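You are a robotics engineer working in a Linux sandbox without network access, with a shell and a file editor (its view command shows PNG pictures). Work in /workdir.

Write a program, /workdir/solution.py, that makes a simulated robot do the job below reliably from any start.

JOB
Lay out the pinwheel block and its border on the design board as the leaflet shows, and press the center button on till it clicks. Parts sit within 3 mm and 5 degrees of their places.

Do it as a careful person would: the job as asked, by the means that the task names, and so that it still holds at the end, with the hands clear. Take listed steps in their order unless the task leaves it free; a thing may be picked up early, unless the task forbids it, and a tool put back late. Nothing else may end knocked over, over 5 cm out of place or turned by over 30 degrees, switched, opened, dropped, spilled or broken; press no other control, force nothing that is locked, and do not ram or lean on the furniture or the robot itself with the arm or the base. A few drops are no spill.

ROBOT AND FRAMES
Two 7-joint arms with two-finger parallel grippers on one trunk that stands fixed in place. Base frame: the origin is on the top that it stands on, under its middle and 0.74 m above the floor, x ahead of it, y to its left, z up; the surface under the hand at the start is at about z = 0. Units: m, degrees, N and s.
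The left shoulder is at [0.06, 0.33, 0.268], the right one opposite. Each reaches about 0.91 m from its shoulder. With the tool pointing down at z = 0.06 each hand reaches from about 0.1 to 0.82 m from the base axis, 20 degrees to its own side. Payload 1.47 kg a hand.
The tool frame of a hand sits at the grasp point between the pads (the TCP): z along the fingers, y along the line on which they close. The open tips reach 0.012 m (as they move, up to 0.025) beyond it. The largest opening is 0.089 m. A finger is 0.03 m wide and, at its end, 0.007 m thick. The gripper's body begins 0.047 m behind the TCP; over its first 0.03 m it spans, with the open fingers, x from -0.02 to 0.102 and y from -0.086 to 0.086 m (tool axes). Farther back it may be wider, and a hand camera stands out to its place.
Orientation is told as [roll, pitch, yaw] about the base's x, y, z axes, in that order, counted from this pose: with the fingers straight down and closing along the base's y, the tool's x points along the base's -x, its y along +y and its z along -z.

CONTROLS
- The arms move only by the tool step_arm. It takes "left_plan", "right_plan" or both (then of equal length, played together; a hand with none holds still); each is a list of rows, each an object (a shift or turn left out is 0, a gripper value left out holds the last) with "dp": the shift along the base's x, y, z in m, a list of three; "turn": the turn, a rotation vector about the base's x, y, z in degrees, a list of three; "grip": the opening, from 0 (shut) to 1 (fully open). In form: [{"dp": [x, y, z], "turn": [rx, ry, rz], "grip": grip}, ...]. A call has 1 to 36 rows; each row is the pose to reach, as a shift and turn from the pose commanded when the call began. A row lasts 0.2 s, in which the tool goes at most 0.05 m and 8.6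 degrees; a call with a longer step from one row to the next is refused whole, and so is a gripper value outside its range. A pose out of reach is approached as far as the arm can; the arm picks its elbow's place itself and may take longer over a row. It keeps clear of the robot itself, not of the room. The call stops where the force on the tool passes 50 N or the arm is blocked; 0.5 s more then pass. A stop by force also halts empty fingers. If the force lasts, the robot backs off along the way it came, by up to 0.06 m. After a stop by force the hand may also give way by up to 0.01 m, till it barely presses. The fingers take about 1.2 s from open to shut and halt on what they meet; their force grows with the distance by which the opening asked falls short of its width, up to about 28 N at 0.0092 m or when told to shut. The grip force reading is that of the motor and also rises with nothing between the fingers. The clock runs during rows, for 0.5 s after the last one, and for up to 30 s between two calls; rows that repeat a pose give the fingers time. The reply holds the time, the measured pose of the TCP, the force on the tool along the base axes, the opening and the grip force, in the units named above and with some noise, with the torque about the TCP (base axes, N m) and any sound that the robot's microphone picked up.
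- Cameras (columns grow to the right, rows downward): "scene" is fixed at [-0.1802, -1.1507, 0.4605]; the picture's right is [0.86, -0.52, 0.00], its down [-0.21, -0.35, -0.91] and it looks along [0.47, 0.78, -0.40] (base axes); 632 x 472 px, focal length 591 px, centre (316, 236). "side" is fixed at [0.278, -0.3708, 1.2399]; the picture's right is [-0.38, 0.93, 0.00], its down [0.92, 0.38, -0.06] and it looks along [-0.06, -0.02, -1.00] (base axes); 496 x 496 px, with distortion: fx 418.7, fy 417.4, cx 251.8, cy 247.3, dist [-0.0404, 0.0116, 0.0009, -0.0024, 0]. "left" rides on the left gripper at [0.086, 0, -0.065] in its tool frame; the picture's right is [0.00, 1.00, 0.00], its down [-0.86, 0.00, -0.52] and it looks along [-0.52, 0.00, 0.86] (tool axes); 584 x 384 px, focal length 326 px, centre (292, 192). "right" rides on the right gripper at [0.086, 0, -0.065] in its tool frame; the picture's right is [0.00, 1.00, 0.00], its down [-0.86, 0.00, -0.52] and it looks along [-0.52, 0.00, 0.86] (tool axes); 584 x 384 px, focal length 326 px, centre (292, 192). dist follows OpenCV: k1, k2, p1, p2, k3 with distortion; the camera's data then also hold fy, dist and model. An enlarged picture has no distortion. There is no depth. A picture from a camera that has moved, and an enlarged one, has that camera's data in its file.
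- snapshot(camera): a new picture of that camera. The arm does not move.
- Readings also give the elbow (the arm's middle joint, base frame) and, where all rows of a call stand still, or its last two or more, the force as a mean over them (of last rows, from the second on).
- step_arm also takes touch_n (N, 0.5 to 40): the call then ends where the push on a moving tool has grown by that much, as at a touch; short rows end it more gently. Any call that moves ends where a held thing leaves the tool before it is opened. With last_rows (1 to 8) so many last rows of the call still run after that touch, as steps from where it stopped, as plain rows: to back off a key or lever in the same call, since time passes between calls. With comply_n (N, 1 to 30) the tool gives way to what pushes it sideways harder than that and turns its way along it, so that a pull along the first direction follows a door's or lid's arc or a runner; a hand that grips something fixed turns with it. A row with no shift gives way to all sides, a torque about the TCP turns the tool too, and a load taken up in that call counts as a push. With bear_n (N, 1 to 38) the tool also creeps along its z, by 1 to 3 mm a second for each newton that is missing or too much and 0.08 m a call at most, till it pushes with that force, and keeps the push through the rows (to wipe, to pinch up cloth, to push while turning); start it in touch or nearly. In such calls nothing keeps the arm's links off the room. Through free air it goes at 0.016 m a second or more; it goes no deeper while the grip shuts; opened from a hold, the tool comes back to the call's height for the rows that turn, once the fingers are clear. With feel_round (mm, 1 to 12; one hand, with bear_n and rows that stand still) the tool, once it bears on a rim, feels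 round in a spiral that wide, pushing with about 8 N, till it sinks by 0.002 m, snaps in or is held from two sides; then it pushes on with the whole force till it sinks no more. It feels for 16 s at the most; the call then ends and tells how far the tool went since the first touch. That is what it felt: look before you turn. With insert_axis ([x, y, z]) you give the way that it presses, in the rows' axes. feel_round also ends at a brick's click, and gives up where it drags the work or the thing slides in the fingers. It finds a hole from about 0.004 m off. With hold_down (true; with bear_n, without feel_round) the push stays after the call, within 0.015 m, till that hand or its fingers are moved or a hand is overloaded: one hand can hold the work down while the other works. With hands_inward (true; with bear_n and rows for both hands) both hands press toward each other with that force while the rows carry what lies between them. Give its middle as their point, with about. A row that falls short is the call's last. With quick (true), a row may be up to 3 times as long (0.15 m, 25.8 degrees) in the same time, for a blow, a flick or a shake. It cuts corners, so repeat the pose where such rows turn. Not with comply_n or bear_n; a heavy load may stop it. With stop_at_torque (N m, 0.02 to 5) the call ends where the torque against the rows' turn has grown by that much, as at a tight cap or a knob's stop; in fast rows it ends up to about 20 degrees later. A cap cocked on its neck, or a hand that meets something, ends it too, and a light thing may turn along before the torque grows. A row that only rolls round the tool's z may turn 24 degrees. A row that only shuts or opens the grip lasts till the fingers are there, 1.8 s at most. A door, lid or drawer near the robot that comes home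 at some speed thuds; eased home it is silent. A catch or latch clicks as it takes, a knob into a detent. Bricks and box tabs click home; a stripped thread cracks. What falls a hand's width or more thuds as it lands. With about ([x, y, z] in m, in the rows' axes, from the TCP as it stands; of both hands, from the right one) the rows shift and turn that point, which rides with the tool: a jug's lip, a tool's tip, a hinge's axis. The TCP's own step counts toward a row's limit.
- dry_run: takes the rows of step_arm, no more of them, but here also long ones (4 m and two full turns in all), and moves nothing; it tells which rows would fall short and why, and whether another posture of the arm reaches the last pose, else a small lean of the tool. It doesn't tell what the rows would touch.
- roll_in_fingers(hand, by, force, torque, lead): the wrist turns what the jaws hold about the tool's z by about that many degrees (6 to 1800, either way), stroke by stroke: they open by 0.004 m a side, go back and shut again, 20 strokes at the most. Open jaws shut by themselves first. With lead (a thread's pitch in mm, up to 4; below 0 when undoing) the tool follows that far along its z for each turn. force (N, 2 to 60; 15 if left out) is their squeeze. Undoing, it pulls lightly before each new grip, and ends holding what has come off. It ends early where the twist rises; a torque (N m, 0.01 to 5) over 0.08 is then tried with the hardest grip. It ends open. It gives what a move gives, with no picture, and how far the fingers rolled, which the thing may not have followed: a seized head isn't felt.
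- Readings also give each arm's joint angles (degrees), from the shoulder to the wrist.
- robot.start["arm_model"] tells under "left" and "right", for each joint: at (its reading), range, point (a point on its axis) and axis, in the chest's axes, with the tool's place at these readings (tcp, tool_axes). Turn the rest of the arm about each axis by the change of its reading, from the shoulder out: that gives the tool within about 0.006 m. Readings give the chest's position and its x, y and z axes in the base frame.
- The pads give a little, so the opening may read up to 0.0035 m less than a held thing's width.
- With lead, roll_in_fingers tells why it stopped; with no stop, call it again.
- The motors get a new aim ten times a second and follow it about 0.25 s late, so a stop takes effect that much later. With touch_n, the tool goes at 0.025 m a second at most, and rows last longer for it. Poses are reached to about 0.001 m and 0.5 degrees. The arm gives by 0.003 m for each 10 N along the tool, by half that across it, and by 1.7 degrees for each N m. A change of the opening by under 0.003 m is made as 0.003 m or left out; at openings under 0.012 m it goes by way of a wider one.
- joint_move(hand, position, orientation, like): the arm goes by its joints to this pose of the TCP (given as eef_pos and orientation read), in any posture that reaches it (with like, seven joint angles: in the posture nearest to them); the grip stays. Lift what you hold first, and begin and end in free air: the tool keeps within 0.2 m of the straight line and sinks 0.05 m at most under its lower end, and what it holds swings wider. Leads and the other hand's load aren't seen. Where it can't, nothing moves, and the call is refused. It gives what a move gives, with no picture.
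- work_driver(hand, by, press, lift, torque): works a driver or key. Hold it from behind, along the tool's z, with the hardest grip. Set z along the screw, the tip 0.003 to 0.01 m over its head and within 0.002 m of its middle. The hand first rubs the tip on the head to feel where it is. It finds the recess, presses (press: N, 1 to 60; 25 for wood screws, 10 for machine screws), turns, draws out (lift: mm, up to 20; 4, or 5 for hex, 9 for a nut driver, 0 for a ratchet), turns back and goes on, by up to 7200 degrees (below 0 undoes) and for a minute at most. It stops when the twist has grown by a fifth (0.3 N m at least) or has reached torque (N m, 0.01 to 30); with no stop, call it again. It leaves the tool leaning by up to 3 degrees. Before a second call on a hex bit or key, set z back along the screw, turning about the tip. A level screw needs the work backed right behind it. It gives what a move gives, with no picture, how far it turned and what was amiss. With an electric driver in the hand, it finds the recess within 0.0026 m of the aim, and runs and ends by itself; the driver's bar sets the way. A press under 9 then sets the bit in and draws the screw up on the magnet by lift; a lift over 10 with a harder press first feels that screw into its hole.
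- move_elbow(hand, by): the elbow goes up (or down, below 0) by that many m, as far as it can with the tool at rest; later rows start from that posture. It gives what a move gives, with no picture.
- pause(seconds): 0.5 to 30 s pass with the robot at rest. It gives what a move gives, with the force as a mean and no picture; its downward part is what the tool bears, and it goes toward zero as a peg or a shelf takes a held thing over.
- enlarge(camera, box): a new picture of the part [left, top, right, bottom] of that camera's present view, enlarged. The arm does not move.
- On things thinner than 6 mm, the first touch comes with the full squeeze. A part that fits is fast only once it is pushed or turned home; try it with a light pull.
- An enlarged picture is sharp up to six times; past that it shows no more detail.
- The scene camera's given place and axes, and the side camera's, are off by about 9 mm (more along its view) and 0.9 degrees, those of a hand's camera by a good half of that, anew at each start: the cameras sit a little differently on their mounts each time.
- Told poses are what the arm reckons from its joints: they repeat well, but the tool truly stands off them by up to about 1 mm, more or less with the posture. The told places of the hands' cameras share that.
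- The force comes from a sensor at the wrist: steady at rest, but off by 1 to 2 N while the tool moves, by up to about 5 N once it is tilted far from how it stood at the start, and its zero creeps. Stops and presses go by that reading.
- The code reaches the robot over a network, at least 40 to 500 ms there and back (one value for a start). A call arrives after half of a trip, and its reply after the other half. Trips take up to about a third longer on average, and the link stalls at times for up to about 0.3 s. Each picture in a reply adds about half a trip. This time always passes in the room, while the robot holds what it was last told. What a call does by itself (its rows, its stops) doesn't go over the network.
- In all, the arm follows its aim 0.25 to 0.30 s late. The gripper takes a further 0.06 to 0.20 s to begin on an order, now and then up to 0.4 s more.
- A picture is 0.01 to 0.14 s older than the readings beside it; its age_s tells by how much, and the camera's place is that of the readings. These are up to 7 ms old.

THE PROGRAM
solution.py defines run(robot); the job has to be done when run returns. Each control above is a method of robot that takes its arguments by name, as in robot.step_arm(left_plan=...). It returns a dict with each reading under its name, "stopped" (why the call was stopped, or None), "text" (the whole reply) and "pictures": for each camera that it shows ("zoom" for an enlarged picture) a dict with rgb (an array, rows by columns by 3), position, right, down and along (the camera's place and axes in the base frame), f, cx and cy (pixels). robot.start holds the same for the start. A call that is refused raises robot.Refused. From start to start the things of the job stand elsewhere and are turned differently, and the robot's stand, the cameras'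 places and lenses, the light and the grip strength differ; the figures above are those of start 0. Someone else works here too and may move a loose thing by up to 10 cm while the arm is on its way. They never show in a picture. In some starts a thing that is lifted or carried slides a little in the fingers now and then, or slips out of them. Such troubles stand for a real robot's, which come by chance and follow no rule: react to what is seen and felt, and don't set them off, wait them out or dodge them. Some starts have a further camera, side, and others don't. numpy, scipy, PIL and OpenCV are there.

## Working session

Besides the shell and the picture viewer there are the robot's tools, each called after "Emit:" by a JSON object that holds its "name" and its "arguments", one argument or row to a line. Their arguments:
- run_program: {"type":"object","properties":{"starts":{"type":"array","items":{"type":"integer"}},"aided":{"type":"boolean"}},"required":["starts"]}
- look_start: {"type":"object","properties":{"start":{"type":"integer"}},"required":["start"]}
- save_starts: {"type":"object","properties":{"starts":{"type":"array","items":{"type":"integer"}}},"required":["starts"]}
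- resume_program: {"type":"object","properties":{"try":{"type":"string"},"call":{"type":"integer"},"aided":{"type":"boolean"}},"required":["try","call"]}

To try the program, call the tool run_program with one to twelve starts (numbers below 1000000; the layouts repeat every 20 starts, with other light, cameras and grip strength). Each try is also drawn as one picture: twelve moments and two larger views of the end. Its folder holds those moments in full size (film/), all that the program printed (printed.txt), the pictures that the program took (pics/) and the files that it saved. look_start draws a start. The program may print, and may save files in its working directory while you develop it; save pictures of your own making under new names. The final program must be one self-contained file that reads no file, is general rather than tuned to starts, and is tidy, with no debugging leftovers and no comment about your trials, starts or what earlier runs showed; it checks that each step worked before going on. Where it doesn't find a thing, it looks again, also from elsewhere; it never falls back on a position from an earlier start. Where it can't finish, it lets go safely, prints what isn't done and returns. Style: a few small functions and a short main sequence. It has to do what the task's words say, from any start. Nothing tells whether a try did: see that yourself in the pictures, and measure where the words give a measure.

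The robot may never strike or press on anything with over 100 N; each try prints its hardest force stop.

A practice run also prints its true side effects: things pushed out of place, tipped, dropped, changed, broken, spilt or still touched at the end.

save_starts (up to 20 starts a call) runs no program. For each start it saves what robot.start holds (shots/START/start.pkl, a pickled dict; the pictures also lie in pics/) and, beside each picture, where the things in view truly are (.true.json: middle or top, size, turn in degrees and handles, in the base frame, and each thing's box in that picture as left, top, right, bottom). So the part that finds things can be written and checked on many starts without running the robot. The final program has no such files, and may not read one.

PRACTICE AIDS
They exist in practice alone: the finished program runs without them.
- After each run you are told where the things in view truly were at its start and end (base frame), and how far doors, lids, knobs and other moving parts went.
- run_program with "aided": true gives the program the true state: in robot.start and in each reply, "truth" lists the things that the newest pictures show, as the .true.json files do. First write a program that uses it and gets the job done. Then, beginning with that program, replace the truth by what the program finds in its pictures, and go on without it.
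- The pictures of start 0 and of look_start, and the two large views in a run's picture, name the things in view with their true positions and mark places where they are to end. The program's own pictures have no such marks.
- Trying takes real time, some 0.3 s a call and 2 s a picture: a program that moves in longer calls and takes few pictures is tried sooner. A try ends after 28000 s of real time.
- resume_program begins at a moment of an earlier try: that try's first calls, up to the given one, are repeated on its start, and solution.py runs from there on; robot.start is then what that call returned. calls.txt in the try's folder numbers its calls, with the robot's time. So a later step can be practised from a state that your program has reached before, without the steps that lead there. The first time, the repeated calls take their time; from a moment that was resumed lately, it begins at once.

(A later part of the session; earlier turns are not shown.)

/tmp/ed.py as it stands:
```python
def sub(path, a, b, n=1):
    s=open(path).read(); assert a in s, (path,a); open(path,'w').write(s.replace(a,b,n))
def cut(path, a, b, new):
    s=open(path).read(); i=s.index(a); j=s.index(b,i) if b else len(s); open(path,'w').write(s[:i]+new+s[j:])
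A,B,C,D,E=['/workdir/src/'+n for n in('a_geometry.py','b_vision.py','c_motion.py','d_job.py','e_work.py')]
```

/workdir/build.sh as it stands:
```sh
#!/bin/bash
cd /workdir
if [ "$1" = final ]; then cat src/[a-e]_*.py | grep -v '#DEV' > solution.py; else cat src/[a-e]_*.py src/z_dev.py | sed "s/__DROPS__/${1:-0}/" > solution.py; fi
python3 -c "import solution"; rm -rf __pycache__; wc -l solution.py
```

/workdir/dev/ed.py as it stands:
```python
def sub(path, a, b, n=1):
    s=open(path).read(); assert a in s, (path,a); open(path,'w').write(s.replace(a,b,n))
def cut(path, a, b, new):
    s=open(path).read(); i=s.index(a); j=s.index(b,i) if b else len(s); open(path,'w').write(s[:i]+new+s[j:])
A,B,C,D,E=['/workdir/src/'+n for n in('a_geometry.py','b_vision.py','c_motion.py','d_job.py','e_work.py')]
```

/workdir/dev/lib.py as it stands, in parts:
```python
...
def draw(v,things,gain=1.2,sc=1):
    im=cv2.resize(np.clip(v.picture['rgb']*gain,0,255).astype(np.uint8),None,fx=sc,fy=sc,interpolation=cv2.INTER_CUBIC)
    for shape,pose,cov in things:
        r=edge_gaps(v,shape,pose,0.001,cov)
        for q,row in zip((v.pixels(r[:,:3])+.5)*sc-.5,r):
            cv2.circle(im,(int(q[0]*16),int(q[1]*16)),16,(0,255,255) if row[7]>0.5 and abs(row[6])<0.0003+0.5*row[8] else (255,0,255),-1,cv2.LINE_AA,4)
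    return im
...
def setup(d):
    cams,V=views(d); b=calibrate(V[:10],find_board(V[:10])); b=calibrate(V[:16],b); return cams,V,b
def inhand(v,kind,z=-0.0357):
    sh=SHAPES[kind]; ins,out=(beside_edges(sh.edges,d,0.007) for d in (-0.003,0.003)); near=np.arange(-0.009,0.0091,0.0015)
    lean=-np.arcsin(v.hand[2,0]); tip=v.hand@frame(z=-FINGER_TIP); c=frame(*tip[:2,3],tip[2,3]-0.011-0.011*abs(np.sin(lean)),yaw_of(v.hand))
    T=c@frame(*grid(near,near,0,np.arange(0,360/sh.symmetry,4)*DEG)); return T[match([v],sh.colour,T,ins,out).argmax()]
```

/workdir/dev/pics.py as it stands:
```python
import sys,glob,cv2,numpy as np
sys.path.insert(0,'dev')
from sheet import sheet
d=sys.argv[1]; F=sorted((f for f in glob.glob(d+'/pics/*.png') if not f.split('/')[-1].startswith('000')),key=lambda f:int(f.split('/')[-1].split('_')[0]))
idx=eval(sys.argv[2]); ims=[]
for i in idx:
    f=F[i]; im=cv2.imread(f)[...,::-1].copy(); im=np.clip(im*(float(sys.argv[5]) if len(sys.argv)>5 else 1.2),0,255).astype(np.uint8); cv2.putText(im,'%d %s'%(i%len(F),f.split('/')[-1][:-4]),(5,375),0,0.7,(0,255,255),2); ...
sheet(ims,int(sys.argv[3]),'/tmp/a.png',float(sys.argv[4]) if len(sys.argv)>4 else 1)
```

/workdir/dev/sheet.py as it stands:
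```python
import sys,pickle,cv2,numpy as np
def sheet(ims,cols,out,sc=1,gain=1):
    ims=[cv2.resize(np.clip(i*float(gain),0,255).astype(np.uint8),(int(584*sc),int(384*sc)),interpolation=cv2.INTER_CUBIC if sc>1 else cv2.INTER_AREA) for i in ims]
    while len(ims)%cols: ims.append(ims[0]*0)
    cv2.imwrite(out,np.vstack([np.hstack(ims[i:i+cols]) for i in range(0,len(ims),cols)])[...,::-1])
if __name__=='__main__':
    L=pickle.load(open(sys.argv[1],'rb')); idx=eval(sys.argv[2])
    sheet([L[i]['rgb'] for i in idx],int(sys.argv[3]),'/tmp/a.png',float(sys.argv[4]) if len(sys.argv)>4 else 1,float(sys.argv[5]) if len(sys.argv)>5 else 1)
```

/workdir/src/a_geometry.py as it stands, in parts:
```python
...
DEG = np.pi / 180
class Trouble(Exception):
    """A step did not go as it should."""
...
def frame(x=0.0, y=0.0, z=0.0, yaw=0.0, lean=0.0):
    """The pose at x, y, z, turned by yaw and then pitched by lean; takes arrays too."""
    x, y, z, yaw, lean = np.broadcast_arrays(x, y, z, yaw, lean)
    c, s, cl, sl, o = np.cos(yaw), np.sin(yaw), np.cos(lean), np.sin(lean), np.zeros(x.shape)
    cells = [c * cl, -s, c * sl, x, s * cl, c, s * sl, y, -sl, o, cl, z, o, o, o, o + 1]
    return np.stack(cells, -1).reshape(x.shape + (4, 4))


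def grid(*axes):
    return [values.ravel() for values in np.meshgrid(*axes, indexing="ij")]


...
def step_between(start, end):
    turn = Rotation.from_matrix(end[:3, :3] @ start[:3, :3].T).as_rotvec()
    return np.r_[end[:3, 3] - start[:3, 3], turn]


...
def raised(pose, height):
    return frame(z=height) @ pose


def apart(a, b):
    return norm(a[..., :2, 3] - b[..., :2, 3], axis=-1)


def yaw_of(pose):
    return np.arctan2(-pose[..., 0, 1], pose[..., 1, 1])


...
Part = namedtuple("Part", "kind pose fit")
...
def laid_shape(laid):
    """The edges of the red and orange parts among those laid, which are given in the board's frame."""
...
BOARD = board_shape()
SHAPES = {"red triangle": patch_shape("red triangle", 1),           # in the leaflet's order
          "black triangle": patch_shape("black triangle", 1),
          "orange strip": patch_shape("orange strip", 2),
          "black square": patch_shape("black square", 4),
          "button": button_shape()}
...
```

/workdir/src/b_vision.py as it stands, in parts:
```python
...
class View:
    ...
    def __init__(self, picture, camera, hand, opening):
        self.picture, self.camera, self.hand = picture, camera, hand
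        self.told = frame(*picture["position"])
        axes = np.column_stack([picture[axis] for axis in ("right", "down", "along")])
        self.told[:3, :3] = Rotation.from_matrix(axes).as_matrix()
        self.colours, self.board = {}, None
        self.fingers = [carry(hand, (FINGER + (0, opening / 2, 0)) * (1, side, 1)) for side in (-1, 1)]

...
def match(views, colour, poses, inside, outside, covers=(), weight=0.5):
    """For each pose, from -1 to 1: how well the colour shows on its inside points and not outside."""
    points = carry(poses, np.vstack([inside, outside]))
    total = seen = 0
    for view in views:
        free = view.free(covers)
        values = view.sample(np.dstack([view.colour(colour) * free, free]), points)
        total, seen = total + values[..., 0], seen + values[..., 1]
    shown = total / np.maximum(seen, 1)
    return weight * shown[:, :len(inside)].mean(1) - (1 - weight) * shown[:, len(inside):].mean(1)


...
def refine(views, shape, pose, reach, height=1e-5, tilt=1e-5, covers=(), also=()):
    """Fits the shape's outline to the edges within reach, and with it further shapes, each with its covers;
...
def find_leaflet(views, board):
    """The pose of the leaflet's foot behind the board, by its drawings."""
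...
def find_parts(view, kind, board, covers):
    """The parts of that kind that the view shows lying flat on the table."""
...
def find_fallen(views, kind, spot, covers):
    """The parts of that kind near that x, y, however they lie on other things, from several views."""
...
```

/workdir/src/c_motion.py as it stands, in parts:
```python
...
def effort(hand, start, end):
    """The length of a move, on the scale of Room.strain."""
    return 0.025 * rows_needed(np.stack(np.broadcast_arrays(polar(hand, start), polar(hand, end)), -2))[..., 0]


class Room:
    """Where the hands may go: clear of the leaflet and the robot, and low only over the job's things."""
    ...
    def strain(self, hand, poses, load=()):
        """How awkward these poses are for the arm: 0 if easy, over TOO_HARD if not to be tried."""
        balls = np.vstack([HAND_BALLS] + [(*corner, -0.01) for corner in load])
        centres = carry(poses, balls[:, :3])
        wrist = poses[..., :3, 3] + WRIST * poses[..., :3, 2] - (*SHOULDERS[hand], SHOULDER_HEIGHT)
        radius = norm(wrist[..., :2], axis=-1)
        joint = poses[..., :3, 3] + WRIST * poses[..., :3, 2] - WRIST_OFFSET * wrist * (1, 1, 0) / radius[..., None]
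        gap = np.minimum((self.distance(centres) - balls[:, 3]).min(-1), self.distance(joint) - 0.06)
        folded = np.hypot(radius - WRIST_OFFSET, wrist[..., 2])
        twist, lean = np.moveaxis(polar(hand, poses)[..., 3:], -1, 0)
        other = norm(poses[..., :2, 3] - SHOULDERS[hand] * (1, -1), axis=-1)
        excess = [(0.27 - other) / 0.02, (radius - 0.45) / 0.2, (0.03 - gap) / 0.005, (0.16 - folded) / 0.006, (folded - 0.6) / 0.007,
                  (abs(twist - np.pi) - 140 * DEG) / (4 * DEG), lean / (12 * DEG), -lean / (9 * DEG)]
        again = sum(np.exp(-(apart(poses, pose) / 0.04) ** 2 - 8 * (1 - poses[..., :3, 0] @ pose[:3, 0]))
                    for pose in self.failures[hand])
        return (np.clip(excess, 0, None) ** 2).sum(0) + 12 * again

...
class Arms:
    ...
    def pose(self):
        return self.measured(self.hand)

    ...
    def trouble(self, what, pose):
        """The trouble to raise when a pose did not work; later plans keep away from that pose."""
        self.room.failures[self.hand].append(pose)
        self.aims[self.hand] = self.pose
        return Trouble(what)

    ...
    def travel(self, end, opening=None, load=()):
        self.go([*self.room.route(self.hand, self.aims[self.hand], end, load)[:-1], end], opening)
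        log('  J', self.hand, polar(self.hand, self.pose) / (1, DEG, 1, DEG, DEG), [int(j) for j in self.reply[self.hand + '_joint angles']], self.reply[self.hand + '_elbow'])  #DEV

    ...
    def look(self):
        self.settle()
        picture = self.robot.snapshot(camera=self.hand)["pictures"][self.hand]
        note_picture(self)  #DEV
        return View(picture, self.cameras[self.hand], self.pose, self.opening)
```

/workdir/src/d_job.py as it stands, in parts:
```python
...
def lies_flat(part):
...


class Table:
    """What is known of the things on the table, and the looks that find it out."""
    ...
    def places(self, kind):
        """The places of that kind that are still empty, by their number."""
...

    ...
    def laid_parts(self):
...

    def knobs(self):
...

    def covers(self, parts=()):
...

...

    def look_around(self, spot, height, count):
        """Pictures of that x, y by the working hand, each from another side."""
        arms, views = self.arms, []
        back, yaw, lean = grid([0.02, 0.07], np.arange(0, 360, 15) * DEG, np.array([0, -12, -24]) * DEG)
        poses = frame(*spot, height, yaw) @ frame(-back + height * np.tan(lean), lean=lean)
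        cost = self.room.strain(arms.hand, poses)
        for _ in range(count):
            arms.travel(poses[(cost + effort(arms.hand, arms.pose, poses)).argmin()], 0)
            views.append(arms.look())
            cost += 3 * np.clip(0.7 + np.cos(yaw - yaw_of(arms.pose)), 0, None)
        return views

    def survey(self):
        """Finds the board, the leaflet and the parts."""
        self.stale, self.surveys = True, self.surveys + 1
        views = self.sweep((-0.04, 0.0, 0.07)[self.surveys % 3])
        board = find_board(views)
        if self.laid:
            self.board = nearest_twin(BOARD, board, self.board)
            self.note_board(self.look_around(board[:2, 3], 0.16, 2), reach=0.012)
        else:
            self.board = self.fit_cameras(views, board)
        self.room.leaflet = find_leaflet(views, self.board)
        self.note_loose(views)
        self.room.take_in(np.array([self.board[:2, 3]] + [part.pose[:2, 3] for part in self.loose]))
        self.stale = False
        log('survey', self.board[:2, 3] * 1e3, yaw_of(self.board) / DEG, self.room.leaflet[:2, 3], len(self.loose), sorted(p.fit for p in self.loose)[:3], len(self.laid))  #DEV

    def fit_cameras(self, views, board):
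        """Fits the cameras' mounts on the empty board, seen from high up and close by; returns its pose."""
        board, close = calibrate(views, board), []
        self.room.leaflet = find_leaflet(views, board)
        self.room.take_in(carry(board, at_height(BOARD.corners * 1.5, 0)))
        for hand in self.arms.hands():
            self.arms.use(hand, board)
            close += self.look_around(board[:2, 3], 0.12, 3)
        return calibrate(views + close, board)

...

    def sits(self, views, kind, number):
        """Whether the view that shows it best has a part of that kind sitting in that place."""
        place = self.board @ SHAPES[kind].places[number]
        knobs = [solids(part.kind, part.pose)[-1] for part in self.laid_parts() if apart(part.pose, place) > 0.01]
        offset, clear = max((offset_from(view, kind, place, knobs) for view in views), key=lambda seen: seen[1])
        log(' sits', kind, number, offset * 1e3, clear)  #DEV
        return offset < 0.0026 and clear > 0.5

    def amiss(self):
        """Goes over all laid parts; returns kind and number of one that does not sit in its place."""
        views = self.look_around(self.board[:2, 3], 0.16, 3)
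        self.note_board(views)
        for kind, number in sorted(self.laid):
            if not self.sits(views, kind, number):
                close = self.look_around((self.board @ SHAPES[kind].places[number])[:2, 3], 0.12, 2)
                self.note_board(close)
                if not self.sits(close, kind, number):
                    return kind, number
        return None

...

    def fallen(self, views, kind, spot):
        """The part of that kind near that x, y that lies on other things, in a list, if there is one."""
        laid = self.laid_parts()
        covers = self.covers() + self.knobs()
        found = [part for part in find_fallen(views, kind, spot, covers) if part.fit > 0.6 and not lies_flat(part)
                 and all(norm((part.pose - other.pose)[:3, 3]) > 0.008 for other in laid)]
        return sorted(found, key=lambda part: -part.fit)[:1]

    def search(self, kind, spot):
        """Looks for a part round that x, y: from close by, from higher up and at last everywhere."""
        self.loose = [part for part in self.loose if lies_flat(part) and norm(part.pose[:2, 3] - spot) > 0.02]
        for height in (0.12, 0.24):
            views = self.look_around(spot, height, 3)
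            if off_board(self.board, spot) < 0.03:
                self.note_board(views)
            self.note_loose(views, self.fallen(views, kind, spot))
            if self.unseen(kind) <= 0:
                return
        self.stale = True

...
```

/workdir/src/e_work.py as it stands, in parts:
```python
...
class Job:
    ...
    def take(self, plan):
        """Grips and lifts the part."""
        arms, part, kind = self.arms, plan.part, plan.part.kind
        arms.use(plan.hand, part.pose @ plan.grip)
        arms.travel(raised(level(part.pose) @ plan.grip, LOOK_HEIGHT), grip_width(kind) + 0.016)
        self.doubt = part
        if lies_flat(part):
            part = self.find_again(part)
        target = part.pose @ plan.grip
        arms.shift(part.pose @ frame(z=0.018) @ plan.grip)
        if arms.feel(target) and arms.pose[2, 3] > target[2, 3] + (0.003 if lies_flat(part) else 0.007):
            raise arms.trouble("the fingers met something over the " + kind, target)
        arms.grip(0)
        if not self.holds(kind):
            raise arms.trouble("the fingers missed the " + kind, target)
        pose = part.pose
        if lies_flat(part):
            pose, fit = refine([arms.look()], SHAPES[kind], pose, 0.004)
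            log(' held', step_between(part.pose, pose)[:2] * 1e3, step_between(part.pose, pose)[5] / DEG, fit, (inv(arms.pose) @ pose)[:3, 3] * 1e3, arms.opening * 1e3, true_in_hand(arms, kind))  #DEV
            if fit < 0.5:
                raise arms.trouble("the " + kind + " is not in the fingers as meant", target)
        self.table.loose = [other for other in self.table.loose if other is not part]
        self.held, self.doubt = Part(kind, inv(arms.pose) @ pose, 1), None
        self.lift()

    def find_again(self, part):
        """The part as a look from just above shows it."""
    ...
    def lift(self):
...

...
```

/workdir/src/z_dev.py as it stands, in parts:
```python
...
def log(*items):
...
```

```bash
cd /workdir && for s in 25 27; do echo == $s; grep -B7 -A4 'TROUBLE the \(fingers\|board\)' runs/020_start$s/dev.txt | cut -c1-180; done; python3 - <<'EOF'
import glob,cv2,numpy as np,sys
sys.path.insert(0,'dev')
from sheet import sheet
ims=[]
for s in (20,25,27):
    F=sorted(glob.glob('runs/020_start%d/pics/*.png'%s),key=lambda f:int(f.split('/')[-1].split('_')[0]))
    for f in F[-2:]:
        ims.append(np.clip(cv2.imread(f)[...,::-1]*1.3,0,255).astype(np.uint8))
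sheet(ims,2,'/tmp/a.png',1)
EOF
```

```text
== 25
103   board [-0.09 0.02] 0.30 0.63
103  sink [0.05 0.08 -0.10] -0.10
104   board [0.91 0.30] 0.04 0.62
104  sits black square 0 1.3 0.82
104 black square 1 right 3.4 [0.65 -0.58 -0.00] [0.64 -23.4 43.1 -8.0] [0.22 41.8 143 -8.0] 776
104   J right [0.64 -23.4 0.12 43.1 -7.9] [-2 38 -28 87 28 55 119] [0.28 -0.37 0.47]
105  look [0.18 -0.87] 1.0
105 TROUBLE the fingers missed the black square
105   J right [0.62 -29.2 0.12 74.0 0.10] [-7 38 -28 85 19 61 94] [0.27 -0.38 0.47]
106   J right [0.59 -19.1 0.12 319 0.20] [-16 29 -3 95 2 55 -140] [0.24 -0.39 0.50]
107   J right [0.59 -19.1 0.12 319 0.10] [-16 29 -3 95 2 55 -140] [0.24 -0.39 0.50]
108   fallen [679 -628 9.0] [0.91] 0.71 1.0 [675 -627 9.0] 4.7
108 black square 2 right 17.1 [0.68 -0.63 0.01] [0.68 -26.1 46.9 -16.3] 809
108   J right [0.68 -26.3 0.13 47.1 -21.0] [-22 37 -10 85 30 47 110] [0.26 -0.42 0.47]
108 TROUBLE the fingers missed the black square
108   J right [0.65 -30.9 0.12 61.0 -0.10] [-18 42 -18 76 14 63 111] [0.28 -0.42 0.45]
109   J right [0.63 -22.3 0.12 322 -0.20] [-27 36 7 84 -5 59 -139] [0.25 -0.42 0.47]
110   J right [0.63 -22.1 0.12 322 -0.20] [-27 36 7 84 -5 59 -139] [0.25 -0.42 0.47]
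111   J right [0.63 -22.1 0.24 322 0.10] [-27 32 8 71 -4 77 -139] [0.24 -0.42 0.49]
== 27
 18  sink [0.21 0.08 2.8] -0.20
 18  sink [0.31 -0.22 -0.21] 0.20
 19   board [0.11 -0.24] 0.04 0.95
 19  sits red triangle 1 0.75 0.82
 19 red triangle 0 left 0.33 [0.40 0.22 -0.00] [0.35 -18.6 252 -0.00] [0.42 -51.0 234 -0.00] 162
 19   J left [0.35 -18.5 0.12 252 -0.10] [13 -11 5 150 1 41 70] [0.05 0.33 0.57]
 20  look [-1.7 -1.2] 0.99
 20 TROUBLE the fingers missed the red triangle
 20   J left [0.32 -7.9 0.12 293 0.20] [0 -19 8 155 4 43 110] [0.01 0.32 0.56]
 21   J left [0.37 -19.3 0.12 169 0.20] [18 -8 1 146 0 42 -10] [0.07 0.33 0.57]
 22   J left [0.33 -29.6 0.12 74.5 -0.00] [27 -17 2 154 1 43 -106] [0.02 0.35 0.56]
 23   fallen [339 226 3.0] [0.95] 0.91 0.81 [339 226 0.87] 1.7
--
 66 orange strip 1 left 5.9 [0.23 0.31 -0.00] [0.17 -7.0 194 -15.0] [0.33 -49.3 248 -15.0] 523
 66   J left [0.17 -6.9 0.12 194 -15.0] [13 -42 -10 169 -4 67 15] [-0.10 0.38 0.52]
 67  look [-0.42 0.50] 0.96
 68  held [0.83 -0.35] -0.35 0.96 [-4.3 0.25 -38.5] 14.4 None
 68   J left [0.33 -49.5 0.08 248 -14.9] [34 -6 8 150 19 45 46] [0.07 0.31 0.56]
 69  sight [-0.14 0.05] -0.10 0.87 None
 69   board [-1.8 -0.11] -0.46 0.50
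 69 TROUBLE the board is no longer where it was
 69   J left [0.26 18.2 0.08 162 -15.0] [3 -15 -20 157 -11 53 -7] [0.03 0.35 0.56]
 69  aside [0.30 0.41] 0.01
 69   J left [0.32 18.0 0.39 162 -0.10] [2 -30 -14 117 -7 92 -9] [-0.04 0.35 0.55]
 69   swing left None [-0.03 0.30 -0.10 1.7 1.7 3.5] [-29 -19 -1 109 0 89 -30] 557
```

View /tmp/a.png

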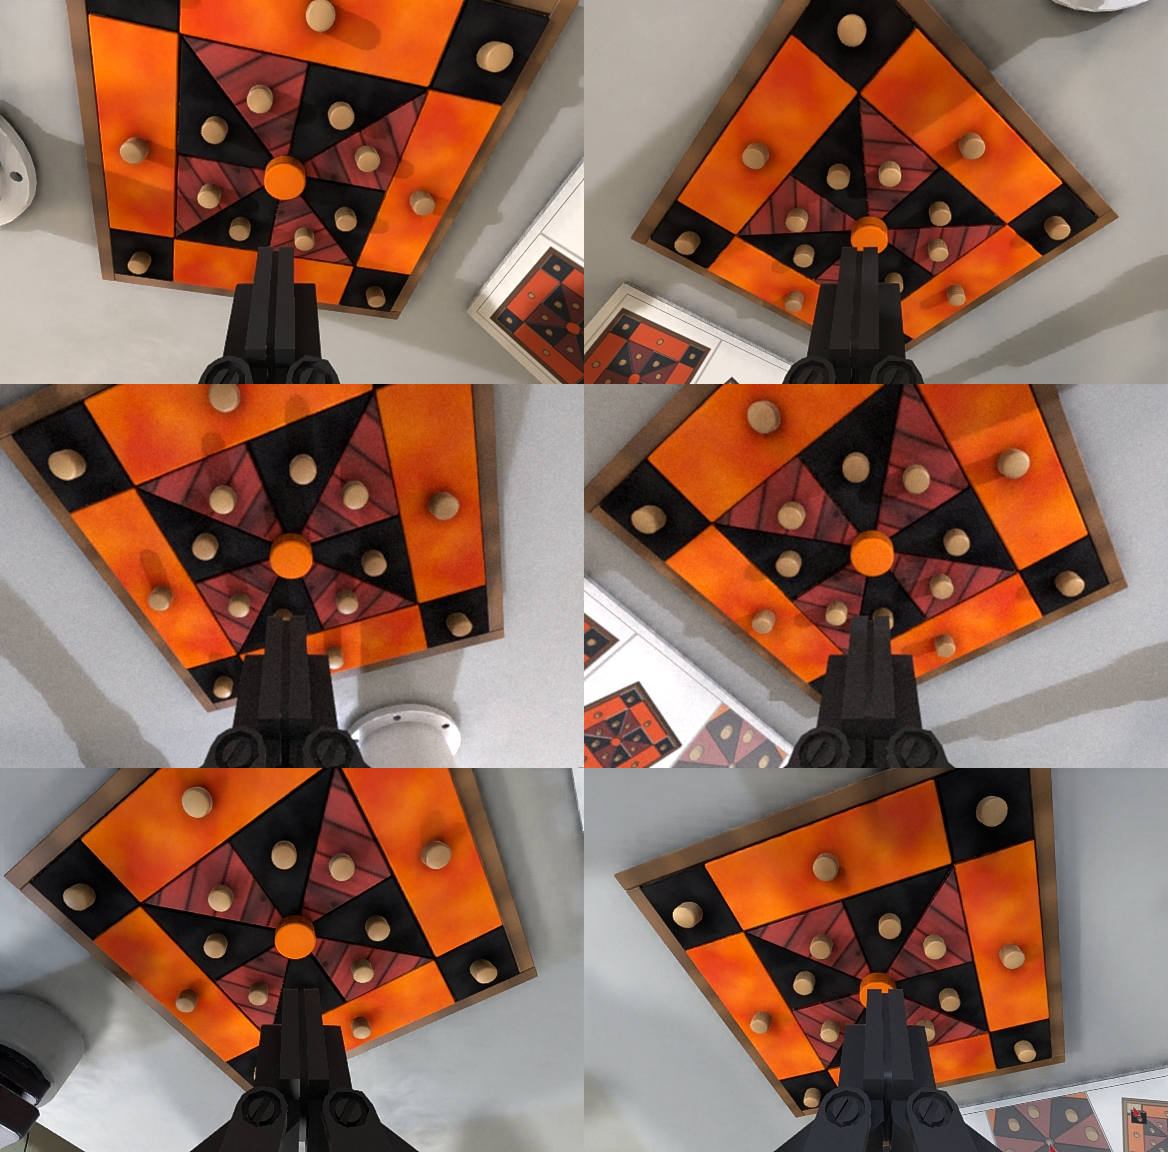

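```bash
cd /workdir && for s in 20 25 27; do echo == $s; grep '  board' runs/020_start$s/dev.txt | awk '{printf "%s:%s ", $1, $NF}'; echo; grep -c 'sight' runs/020_start$s/dev.txt; grep ' sink' runs/020_start$s/dev.txt | awk '{printf "%s:%s ", $1, $5}'; echo; done; sed -n '/^111/,/^120/p' runs/020_start25/dev.txt | cut -c1-150 | head -40
```

```text
== 20
18:0.93 19:0.97 28:0.92 29:0.96 32:0.83 33:0.81 34:0.87 37:0.97 38:0.97 41:0.96 42:0.98 48:0.89 49:0.96 52:0.80 53:0.84 56:0.93 57:0.93 58:0.96 61:0.81 62:0.84 65:0.57 66:0.78 69:0.80 70:0.80 76:0.80 77:0.74 80:0.72 81:0.73 84:0.70 85:0.77 91:0.82 92:0.84 98:0.74 99:0.83 102:0.70 102:0.63 102:0.65 105:0.84 106:0.77 109:0.72 109:0.68 109:0.68 
25
18:-0.20] 28:4.6] 28:-0.10] 32:2.9] 32:2.9] 33:0.01] 37:-0.29] 41:0.31] 48:3.6] 48:-0.09] 52:-0.08] 56:5.0] 56:4.9] 57:0.11] 61:-0.19] 65:-0.09] 69:0.21] 76:4.1] 76:-0.10] 80:-0.50] 84:-0.19] 91:-0.10] 98:-0.10] 105:0.29] 
== 25
18:0.86 19:0.88 20:0.93 23:0.86 24:0.86 27:0.91 28:0.89 34:0.78 35:0.84 38:0.83 39:0.89 42:0.85 43:0.89 49:0.83 50:0.85 53:0.84 54:0.82 57:0.72 58:0.73 59:0.82 65:0.83 66:0.83 69:0.67 70:0.82 73:0.77 73:0.81 73:0.75 76:0.68 76:0.68 76:0.61 88:0.78 88:0.73 94:0.67 95:0.80 98:0.71 99:0.71 102:0.62 103:0.63 104:0.62 117:0.83 118:0.84 124:0.87 125:0.79 128:0.63 128:0.67 128:0.67 131:0.71 132:0.71 135:0.71 135:0.64 135:0.63 
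25
18:4.3] 18:3.9] 19:-0.30] 23:0.21] 27:0.01] 34:0.01] 38:-0.09] 42:2.8] 42:2.3] 42:-0.20] 49:4.7] 49:3.8] 49:-0.40] 53:0.00] 57:4.8] 57:4.8] 58:2.6] 58:0.11] 65:0.11] 69:0.21] 94:5.0] 94:4.1] 94:3.3] 94:0.40] 98:0.00] 102:4.9] 102:3.3] 102:3.1] 103:-0.10] 117:0.19] 124:3.1] 124:-0.11] 131:8.0] 131:0.59] 
== 27
18:0.90 19:0.95 26:0.96 27:0.97 30:0.89 31:0.92 34:0.85 35:0.82 38:0.96 39:0.97 42:0.93 43:0.95 46:0.94 47:0.97 50:0.85 51:0.93 57:0.74 58:0.62 61:0.90 62:0.90 65:0.78 66:0.68 69:0.50 81:0.77 81:0.84 84:0.75 85:0.82 88:0.85 89:0.78 92:0.66 93:0.83 96:0.75 97:0.74 100:0.64 101:0.62 102:0.62 103:0.62 104:0.65 107:0.67 107:0.57 107:0.59 109:0.58 109:0.54 111:0.68 111:0.65 114:0.74 115:0.77 116:0.79 119:0.75 119:0.79 119:0.75 
23
18:2.8] 18:-0.21] 26:-0.11] 30:0.10] 34:0.19] 38:0.09] 42:0.09] 46:-0.01] 50:-0.41] 57:2.6] 57:-0.31] 61:5.2] 61:0.18] 65:-0.12] 84:-0.00] 88:-0.00] 92:-0.00] 96:0.19] 100:3.4] 100:3.4] 101:3.1] 101:3.1] 102:4.7] 102:4.9] 103:-0.41] 114:7.5] 114:7.1] 115:0.28] 
111   J right [0.63 -22.1 0.24 322 0.10] [-27 32 8 71 -4 77 -139] [0.24 -0.42 0.49]
112   J right [0.63 -29.9 0.24 44.8 0.10] [-25 33 -6 69 3 77 133] [0.24 -0.42 0.48]
113   J right [0.63 -29.9 0.24 44.8 0.10] [-25 33 -6 69 3 77 133] [0.24 -0.42 0.48]
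114   fallen [681 -624 6.0] [1.0] 0.95 1.0 [684 -625 -0.38] 3.0
114 black square 1 right 1.9 [0.47 0.03 -0.00] [0.55 42.2 67.2 8.0] [0.22 43.1 66.9 8.0] 865
114   J right [0.55 42.1 0.12 67.3 8.2] [21 26 27 102 -22 59 129] [0.21 -0.24 0.51]
115  look [-0.00 -0.09] 1.0
116  held [1.4 0.82] 0.40 1.0 [2.4 -1.4 -37.1] 14.4 None
116   J right [0.22 43.1 0.08 66.8 7.9] [28 -38 25 174 12 46 110] [-0.08 -0.38 0.53]
117  sight [-0.14 0.39] -0.22 1.0 None
117   board [0.32 0.46] -0.01 0.83
117  sink [0.19 -0.10 0.19] 0.60
118   board [-0.09 -0.22] -0.12 0.84
118  sits black square 1 1.00 0.65
118 black square 2 right 24.9 [0.68 -0.62 -0.00] [0.69 -25.7 46.6 -15.0] [0.19 -16.7 202 -15.0] 894
118   J right [0.68 -25.7 0.12 46.7 -14.8] [-27 41 -2 78 16 51 121] [0.27 -0.44 0.45]
119  look [0.29 0.04] 1.0
120  held [-0.81 0.75] -0.03 0.85 [-3.8 0.58 -38.3] 14.9 None
```

```bash
cd /workdir && cat > dev/t_board.py <<'EOF'
exec(open('/workdir/dev/lib.py').read())
import re
def laid_at(d,idx):
    L=set()
    for l in open(d+'/dev.txt'):
        m=re.match(r' *(\d+) +sits (.*) (\d) (\S+) (\S+)$',l)
        if m and int(m[1])<idx and float(m[4])<2.6 and float(m[5])>0.5: L.add((m[2],int(m[3])))
    return L
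def held_at(d,idx):
    k=None
    for l in open(d+'/dev.txt'):
        m=re.match(r' *(\d+) (red triangle|black triangle|orange strip|black square|button) (\d)',l)
        if m and int(m[1])<idx: k=m[2]
        if re.match(r' *%d +sight'%idx,l): return k
    return None
class FA: room=Room()
def table_for(d):
    cams,V,b=setup(d); t=Table(FA); t.board=b; FA.room.leaflet=find_leaflet(V[:10],b); return V,t,b
def others(d,V,i):
    k=held_at(d,i)
    if not k: return []
    return [Part(k,refine([V[i]],SHAPES[k],inhand(V[i],k),0.004)[0],1)]
if __name__=='__main__':
    d=sys.argv[1]; V,t,b=table_for(d); ims=[]
    for i in eval(sys.argv[2]):
        t.laid=laid_at(d,i); t.board=b; o=others(d,V,i); v=V[i]
        laid = laid_shape([Part(kind, SHAPES[kind].places[n], 1) for kind, n in t.laid if kind != "button"])
        c1,c2=t.covers([*t.laid_parts(), *o]),t.covers(o) + t.knobs()
        p,fit=refine([v],BOARD,b,0.005,covers=c1,also=[(laid,c2)])
        print(i,step_between(b,p)*1e3,fit,len(t.laid))
        ims.append(draw(v,[(BOARD,p,c1),(laid,p,c2)]+[(SHAPES[q.kind],q.pose,[]) for q in o],1.4))
    sheet(ims,2,'/tmp/a.png',1.2)
EOF
python3 dev/t_board.py runs/020_start27 "[69,100,103,109]"
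```

```text
69 [-1.37 -1.22  0.   -0.    0.   -4.35] 0.4948345867760459 11
100 [-0.95 -3.52  0.   -0.    0.   -2.67] 0.6331167111668405 15
103 [-1.03 -3.71  0.   -0.    0.   -4.01] 0.6317652744185588 15
109 [-1.57  0.04  0.    0.    0.    5.18] 0.5205181753115048 16
```

View /tmp/a.png

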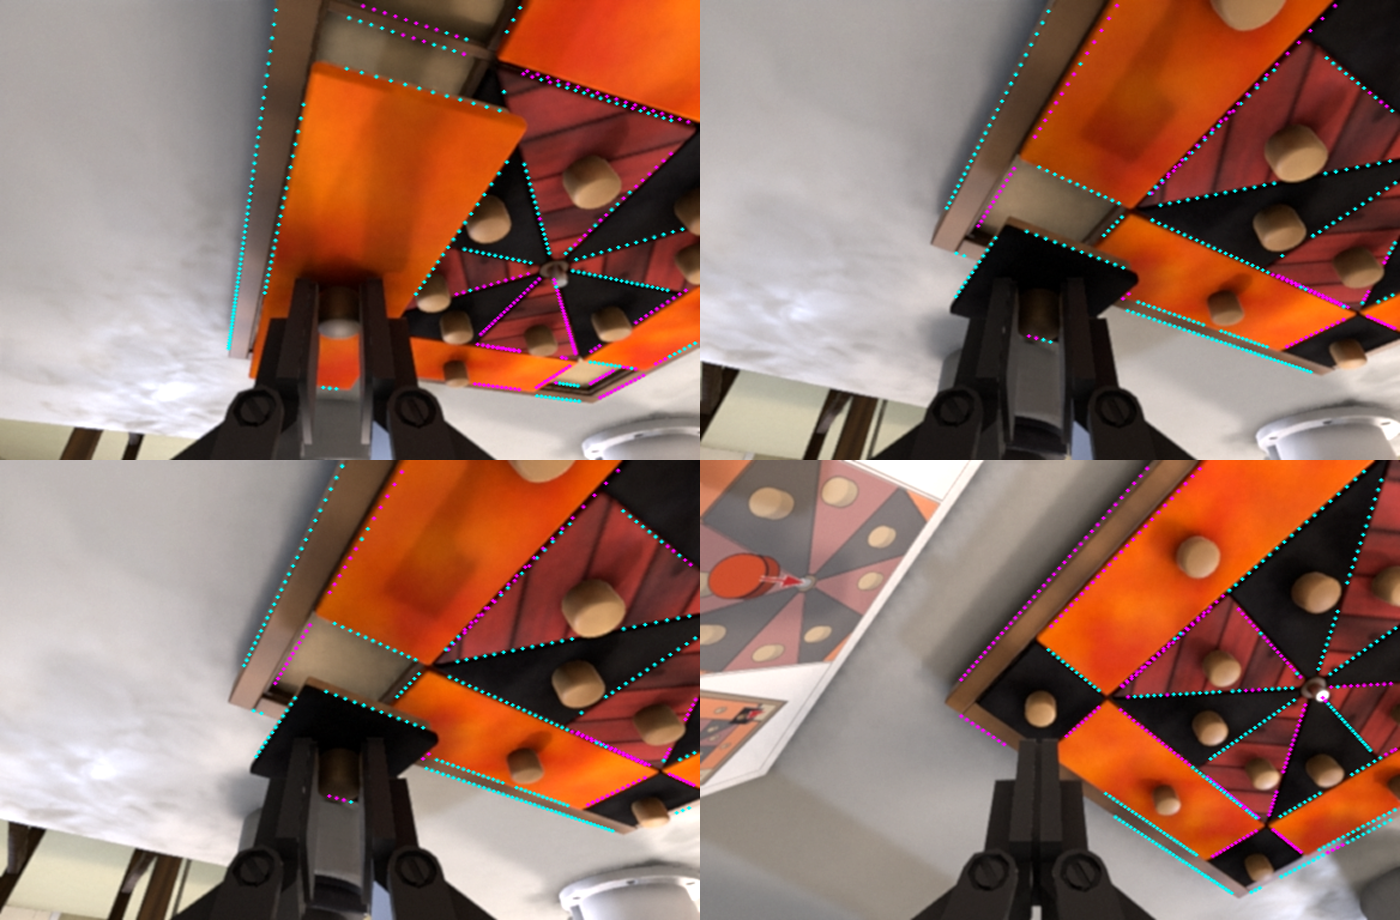

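```bash
cd /workdir && cat > dev/t_wrong.py <<'EOF'
__name__='x'
exec(open('/workdir/dev/t_board.py').read())
rng=np.random.default_rng(0)
for d in sys.argv[1:]:
    V,t,b=table_for(d); R=[];G=[]
    idx=[int(l.split()[0]) for l in open(d+'/dev.txt') if ' sight' in l]
    for i in idx[::2]:
        t.laid=laid_at(d,i); t.board=b; o=others(d,V,i); v=V[i]
        laid = laid_shape([Part(kind, SHAPES[kind].places[n], 1) for kind, n in t.laid if kind != "button"])
        for k in range(9):
            a=rng.uniform(0,7); r=rng.uniform(0.015,0.1)*(k>0)
            t.board=frame(r*np.cos(a),r*np.sin(a))@b@frame(yaw=rng.normal(0,0.05)*(k%2))
            c1,c2=t.covers([*t.laid_parts(), *o]),t.covers(o) + t.knobs()
            p,fit=refine([v],BOARD,t.board,0.005,covers=c1,also=[(laid,c2)])
            (R if k else G).append(fit)
    print(np.sort(G)); print(np.percentile(R,[50,90,97,100]))
EOF
python3 dev/t_wrong.py runs/020_start27 runs/020_start25
```

```text
[0.49 0.63 0.63 0.63 0.75 0.76 0.85 0.9  0.9  0.9  0.94 0.96]
[0.1  0.34 0.49 0.84]
[0.67 0.69 0.71 0.72 0.73 0.77 0.81 0.81 0.82 0.84 0.85 0.86 0.86]
[0.15 0.34 0.41 0.58]
```

```bash
cd /workdir && cat > dev/t_flat.py <<'EOF'
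__name__='x'
exec(open('/workdir/dev/t_board.py').read())
d=sys.argv[1]; V,t,b=table_for(d); kind=sys.argv[2]
for idx in eval(sys.argv[3]):
    vs=[V[i] for i in idx]
    for v in vs:
        for p in find_parts(v,kind,b,t.covers()):
            print(idx,p.pose[:2,3]*1e3,p.fit,refine(vs,SHAPES[kind],p.pose,0.003)[1], refine(vs,SHAPES[kind],raised(p.pose,0.009),0.01)[1])
EOF
python3 dev/t_flat.py runs/020_start25 "black square" "[(106,107,108),(109,110,111),(112,113,114)]"; python3 dev/t_flat.py runs/020_start27 "red triangle" "[(21,22,23)]"; python3 dev/pics.py runs/020_start25 "[105,106,107,109,110,112]" 3 0.7
```

```text
(106, 107, 108) [ 683.42 -624.76] 0.9071503579616547 1.0 0.7058823529411765
(112, 113, 114) [ 683.64 -624.85] 0.9791666666666667 1.0 0.3333333333333333
(112, 113, 114) [ 683.91 -624.73] 0.9895833333333333 1.0 0.3333333333333333
(112, 113, 114) [ 683.97 -624.63] 0.9375 1.0 0.3333333333333333
(21, 22, 23) [338.25 225.97] 0.9660584926605225 0.740506329113924 0.4432018229907209
(21, 22, 23) [192.   191.47] 0.9063693284988403 0.7394957983193278 0.31012846897506424
(21, 22, 23) [338.82 226.57] 1.0 0.7468354430379747 0.4422613476057882
```

View /tmp/a.png

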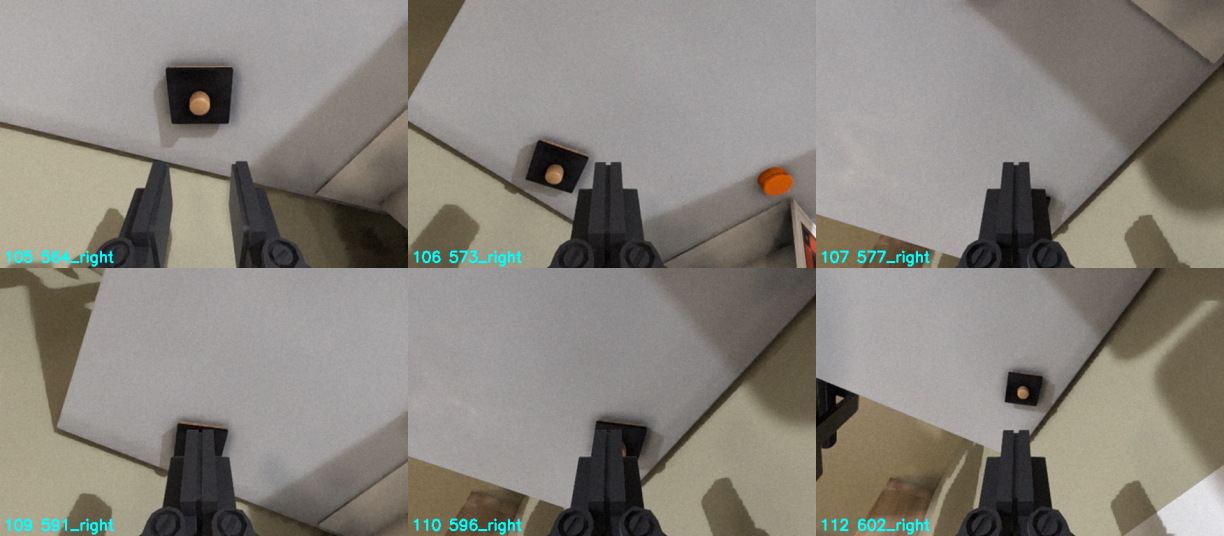

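```bash
cd /workdir && python3 - <<'EOF'
exec(open('/workdir/dev/ed.py').read())
cut(D,'    def look_around(self','    def survey(self)','''    def look_around(self, spot, height, count, backs=(-0.01, 0.025)):
        """Pictures of that x, y by the working hand, each from another side and from one of these distances."""
        arms, views = self.arms, []
        back, yaw, lean = grid(backs, np.arange(0, 360, 15) * DEG, np.array([0, -12, -24]) * DEG)
        poses = frame(*spot, height, yaw) @ frame(-back + height * np.tan(lean), lean=lean)
        cost = self.room.strain(arms.hand, poses)
        for _ in range(count):
            arms.travel(poses[(cost + effort(arms.hand, arms.pose, poses)).argmin()], 0)
            views.append(arms.look())
            cost += 3 * np.clip(0.7 + np.cos(yaw - yaw_of(arms.pose)), 0, None) + 8 * alike(poses, arms.pose)
        return views

    def look_at_board(self, board, height, count):
        return self.look_around(board[:2, 3], height, count, backs=(0.02, 0.07))

''')
sub(D,'self.look_around(board[:2, 3], 0.16, 2)','self.look_at_board(board, 0.16, 2)')
sub(D,'self.look_around(board[:2, 3], 0.12, 3)','self.look_at_board(board, 0.12, 3)')
sub(D,'self.look_around(self.board[:2, 3], 0.16, 3)','self.look_at_board(self.board, 0.16, 3)')
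sub(C,'''        again = sum(np.exp(-(apart(poses, pose) / 0.04) ** 2 - 8 * (1 - poses[..., :3, 0] @ pose[:3, 0]))
                    for pose in self.failures[hand])
''','''        again = sum(alike(poses, pose) for pose in self.failures[hand])
''')
sub(A,'''def yaw_of(pose):''','''def alike(poses, pose):
    """From 0 to 1: how near these poses come to that one, whatever their height."""
    return np.exp(-(apart(poses, pose) / 0.04) ** 2 - 8 * (1 - poses[..., :3, 0] @ pose[:3, 0]))


def yaw_of(pose):''')
cut(D,'    def fallen(self','    def search(self','''    def fallen(self, views, kind, spot):
        """The part of that kind near that x, y that lies on other things, in a list, if there is one."""
        covers = self.covers() + self.knobs()
        flat = [part for view in views for part in find_parts(view, kind, self.board, covers)
                if refine(views, SHAPES[kind], part.pose, 0.003, covers=covers)[1] > 0.9]
        found = [part for part in find_fallen(views, kind, spot, covers) if part.fit > 0.6 and not lies_flat(part)
                 and all(apart(part.pose, other.pose) > 0.02 for other in flat)
                 and all(norm((part.pose - other.pose)[:3, 3]) > 0.008 for other in self.laid_parts())]
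        return sorted(found, key=lambda part: -part.fit)[:1]

''')
cut(D,'        for view in views:\n            board, fit = refine([view], BOARD','    def sits(self','''        covers, also = self.covers([*self.laid_parts(), *others]), [(laid, self.covers(others) + self.knobs())]
        fits = [(view, *refine([view], BOARD, self.board, reach, covers=covers, also=also)) for view in views]
        for view, board, fit in fits: log('  board', step_between(self.board, board)[:2] * 1e3, step_between(self.board, board)[5] / DEG, fit)  #DEV
        seen = [(view, board) for view, board, fit in fits if fit > 0.42]
        if not seen:
            self.stale = True
            raise Trouble("the board is no longer where it was")
        self.board = seen[-1][1]
        for view, board in seen:
            view.told = self.board @ inv(board) @ view.told

''')
sub(B,'self.colours, self.board = {}, None','self.colours = {}')
sub(E,'''            self.lift()
        raise arms.trouble("the " + kind + " does not go into its place", target)''','''            self.lift()
        self.table.stale = True
        raise arms.trouble("the " + kind + " does not go into its place", target)''')
EOF
./build.sh 0.3
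```

```text
1254 solution.py
```

Emit:
{"name": "run_program", "arguments": {
  "starts": [4,10,15],
  "aided": true
}}

```text
start 4: the program ran to its end; ended at 1346 s after 784 calls; force stops 0; side effects: none; picture: runs/021_start4/film.png
truly, at the start (base frame, m): design board middle [0.376, 0.002, 0.014], turned -93.0 degrees; red triangle patch middle [0.174, 0.217, 0.012], turned -75.0 degrees; red triangle patch middle [0.308, 0.227, 0.012], turned 82.0 degrees; red triangle patch middle [0.432, 0.217, 0.012], turned -97.0 degrees; red triangle patch middle [0.442, 0.219, 0.012], turned 79.0 degrees; black triangle patch middle [0.278, -0.2, 0.012], turned -85.0 degrees; black triangle patch middle [0.297, -0.234, 0.012], turned 88.0 degrees; black triangle patch middle [0.43, -0.206, 0.012], turned -101.0 degrees; black triangle patch middle [0.398, -0.26, 0.012], turned 103.0 degrees; orange border strip middle [0.331, 0.354, 0.012], turned -88.0 degrees; orange border strip middle [0.245, 0.502, 0.012], turned 5.0 degrees; orange border strip middle [0.263, -0.318, 0.012], turned -92.0 degrees; orange border strip middle [0.256, -0.39, 0.012], turned -90.0 degrees; black corner square middle [0.468, 0.413, 0.012], turned -14.0 degrees; black corner square middle [0.374, 0.501, 0.012], turned -81.0 degrees; black corner square middle [0.418, -0.374, 0.012], turned 27.0 degrees
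truly, at the end (base frame, m): design board middle [0.376, 0.002, 0.014], turned -93.0 degrees; red triangle patch middle [0.333, -0.034, 0.021], turned 177.0 degrees; red triangle patch middle [0.341, 0.045, 0.021], turned 87.0 degrees; red triangle patch middle [0.412, -0.04, 0.021], turned -93.0 degrees; red triangle patch middle [0.419, 0.039, 0.021], turned -3.0 degrees; black triangle patch middle [0.422, -0.004, 0.042], turned -6.0 degrees; black triangle patch middle [0.337, 0.042, 0.021], turned 87.0 degrees; black triangle patch middle [0.371, -0.103, 0.029], turned -93.0 degrees; black triangle patch middle [0.343, -0.027, 0.03], turned -175.0 degrees; orange border strip middle [0.331, 0.354, 0.012], turned -88.0 degrees; orange border strip middle [0.245, 0.502, 0.012], turned 5.0 degrees; orange border strip middle [0.263, -0.318, 0.012], turned -92.0 degrees; orange border strip middle [0.256, -0.39, 0.012], turned -90.0 degrees; black corner square middle [0.468, 0.413, 0.012], turned -14.0 degrees; black corner square middle [0.374, 0.501, 0.012], turned -81.0 degrees; black corner square middle [0.418, -0.374, 0.012], turned 27.0 degrees
Trouble: dev drop
Trouble: dev drop
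Trouble: dev drop
Not done: 3 x black triangle not laid, 4 x orange strip not laid, 4 x black square not laid, 1 x button not laid, the button has not clicked

start 10: the program ran to its end; ended at 1174 s after 817 calls; force stops 0; side effects: none; picture: runs/021_start10/film.png
truly, at the start (base frame, m): design board middle [0.367, 0.01, 0.014], turned -85.0 degrees; red triangle patch middle [0.108, 0.194, 0.012], turned 116.0 degrees; red triangle patch middle [0.319, 0.236, 0.012], turned 97.0 degrees; red triangle patch middle [0.441, 0.231, 0.012], turned -63.0 degrees; red triangle patch middle [0.459, 0.269, 0.012], turned 78.0 degrees; black triangle patch middle [0.285, -0.223, 0.012], turned -105.0 degrees; black triangle patch middle [0.131, -0.203, 0.012], turned -150.0 degrees; black triangle patch middle [0.439, -0.22, 0.012], turned -107.0 degrees; black triangle patch middle [0.404, -0.25, 0.012], turned 87.0 degrees; orange border strip middle [0.296, 0.363, 0.012], turned -89.0 degrees; orange border strip middle [0.308, 0.439, 0.012], turned -94.0 degrees; orange border strip middle [0.268, -0.331, 0.012], turned -99.0 degrees; orange border strip middle [0.308, -0.412, 0.012], turned -86.0 degrees; black corner square middle [0.421, 0.516, 0.012], turned 103.0 degrees; black corner square middle [0.475, 0.393, 0.012], turned -118.0 degrees; black corner square middle [0.436, -0.342, 0.012], turned 2.0 degrees
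truly, at the end (base frame, m): design board middle [0.367, 0.01, 0.014], turned -86.0 degrees; red triangle patch middle [0.33, -0.031, 0.021], turned -176.0 degrees; red triangle patch middle [0.326, 0.048, 0.021], turned 94.0 degrees; red triangle patch middle [0.408, -0.028, 0.021], turned -86.0 degrees; red triangle patch middle [0.405, 0.051, 0.021], turned 4.0 degrees; black triangle patch middle [0.402, 0.053, 0.021], turned 4.0 degrees; black triangle patch middle [0.333, -0.033, 0.021], turned -175.0 degrees; black triangle patch middle [0.411, -0.025, 0.021], turned -85.0 degrees; black triangle patch middle [0.324, 0.044, 0.021], turned 94.0 degrees; orange border strip middle [0.36, 0.111, 0.021], turned -86.0 degrees; orange border strip middle [0.266, 0.002, 0.021], turned 5.0 degrees; orange border strip middle [0.468, 0.017, 0.021], turned -176.0 degrees; orange border strip middle [0.375, -0.091, 0.021], turned -85.0 degrees; black corner square middle [0.3, 0.216, 0.012], turned 105.0 degrees; black corner square middle [0.461, 0.118, 0.021], turned -86.0 degrees; black corner square middle [0.273, -0.099, 0.021], turned 4.0 degrees
Trouble: dev drop
Trouble: dev drop
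Trouble: dev drop
Trouble: the orange strip slid in the fingers
Trouble: dev drop
Trouble: dev drop
Trouble: dev drop
Trouble: dev drop
Trouble: dev drop
Trouble: dev drop
Not done: 1 x black square not laid, 1 x button not laid, the button has not clicked

start 15: the program ran to its end; ended at 1136 s after 849 calls; force stops 0; side effects: none; picture: runs/021_start15/film.png
truly, at the start (base frame, m): design board middle [0.316, -0.001, 0.014], turned -91.0 degrees; red triangle patch middle [0.25, 0.251, 0.012], turned -83.0 degrees; red triangle patch middle [0.322, 0.263, 0.012], turned 90.0 degrees; red triangle patch middle [0.431, 0.229, 0.012], turned -102.0 degrees; red triangle patch middle [0.428, 0.263, 0.012], turned 96.0 degrees; black triangle patch middle [0.284, -0.208, 0.012], turned -74.0 degrees; black triangle patch middle [0.232, -0.241, 0.012], turned 91.0 degrees; black triangle patch middle [0.524, -0.204, 0.012], turned 39.0 degrees; black triangle patch middle [0.402, -0.221, 0.012], turned 79.0 degrees; orange border strip middle [0.332, 0.349, 0.012], turned -95.0 degrees; orange border strip middle [0.241, 0.496, 0.012], turned -99.0 degrees; orange border strip middle [0.229, -0.329, 0.012], turned -90.0 degrees; orange border strip middle [0.265, -0.411, 0.012], turned -92.0 degrees; black corner square middle [0.572, 0.417, 0.012], turned 7.0 degrees; black corner square middle [0.467, 0.442, 0.012], turned 141.0 degrees; black corner square middle [0.435, -0.336, 0.012], turned -108.0 degrees
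truly, at the end (base frame, m): design board middle [0.317, -0.001, 0.014], turned -91.0 degrees; red triangle patch middle [0.357, 0.036, 0.021], turned 0.0 degrees; red triangle patch middle [0.353, -0.042, 0.021], turned -91.0 degrees; red triangle patch middle [0.28, 0.039, 0.021], turned 89.0 degrees; black triangle patch middle [0.356, -0.04, 0.021], turned -90.0 degrees; black triangle patch middle [0.355, 0.039, 0.021], turned -1.0 degrees; black triangle patch middle [0.279, -0.042, 0.021], turned 179.0 degrees; black triangle patch middle [0.277, 0.037, 0.021], turned 89.0 degrees; orange border strip middle [0.317, 0.1, 0.021], turned -91.0 degrees; orange border strip middle [0.419, -0.003, 0.021], turned 180.0 degrees; orange border strip middle [0.316, -0.103, 0.021], turned -91.0 degrees; orange border strip middle [0.216, 0.0, 0.021], turned -1.0 degrees; black corner square middle [0.419, 0.099, 0.021], turned -91.0 degrees; black corner square middle [0.217, 0.101, 0.021], turned 179.0 degrees; black corner square middle [0.214, -0.102, 0.021], turned -91.0 degrees; black corner square middle [0.389, -0.206, 0.012], turned 105.0 degrees
Trouble: the fingers missed the red triangle
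Trouble: dev drop
Trouble: dev drop
Trouble: the black triangle slid in the fingers
Trouble: the part slipped out of the fingers
Trouble: the part slipped out of the fingers
Trouble: dev drop
Trouble: dev drop
Trouble: dev drop
Trouble: dev drop
Trouble: dev drop
Not done: 1 x black square not laid, 1 x button not laid, the button has not clicked
```

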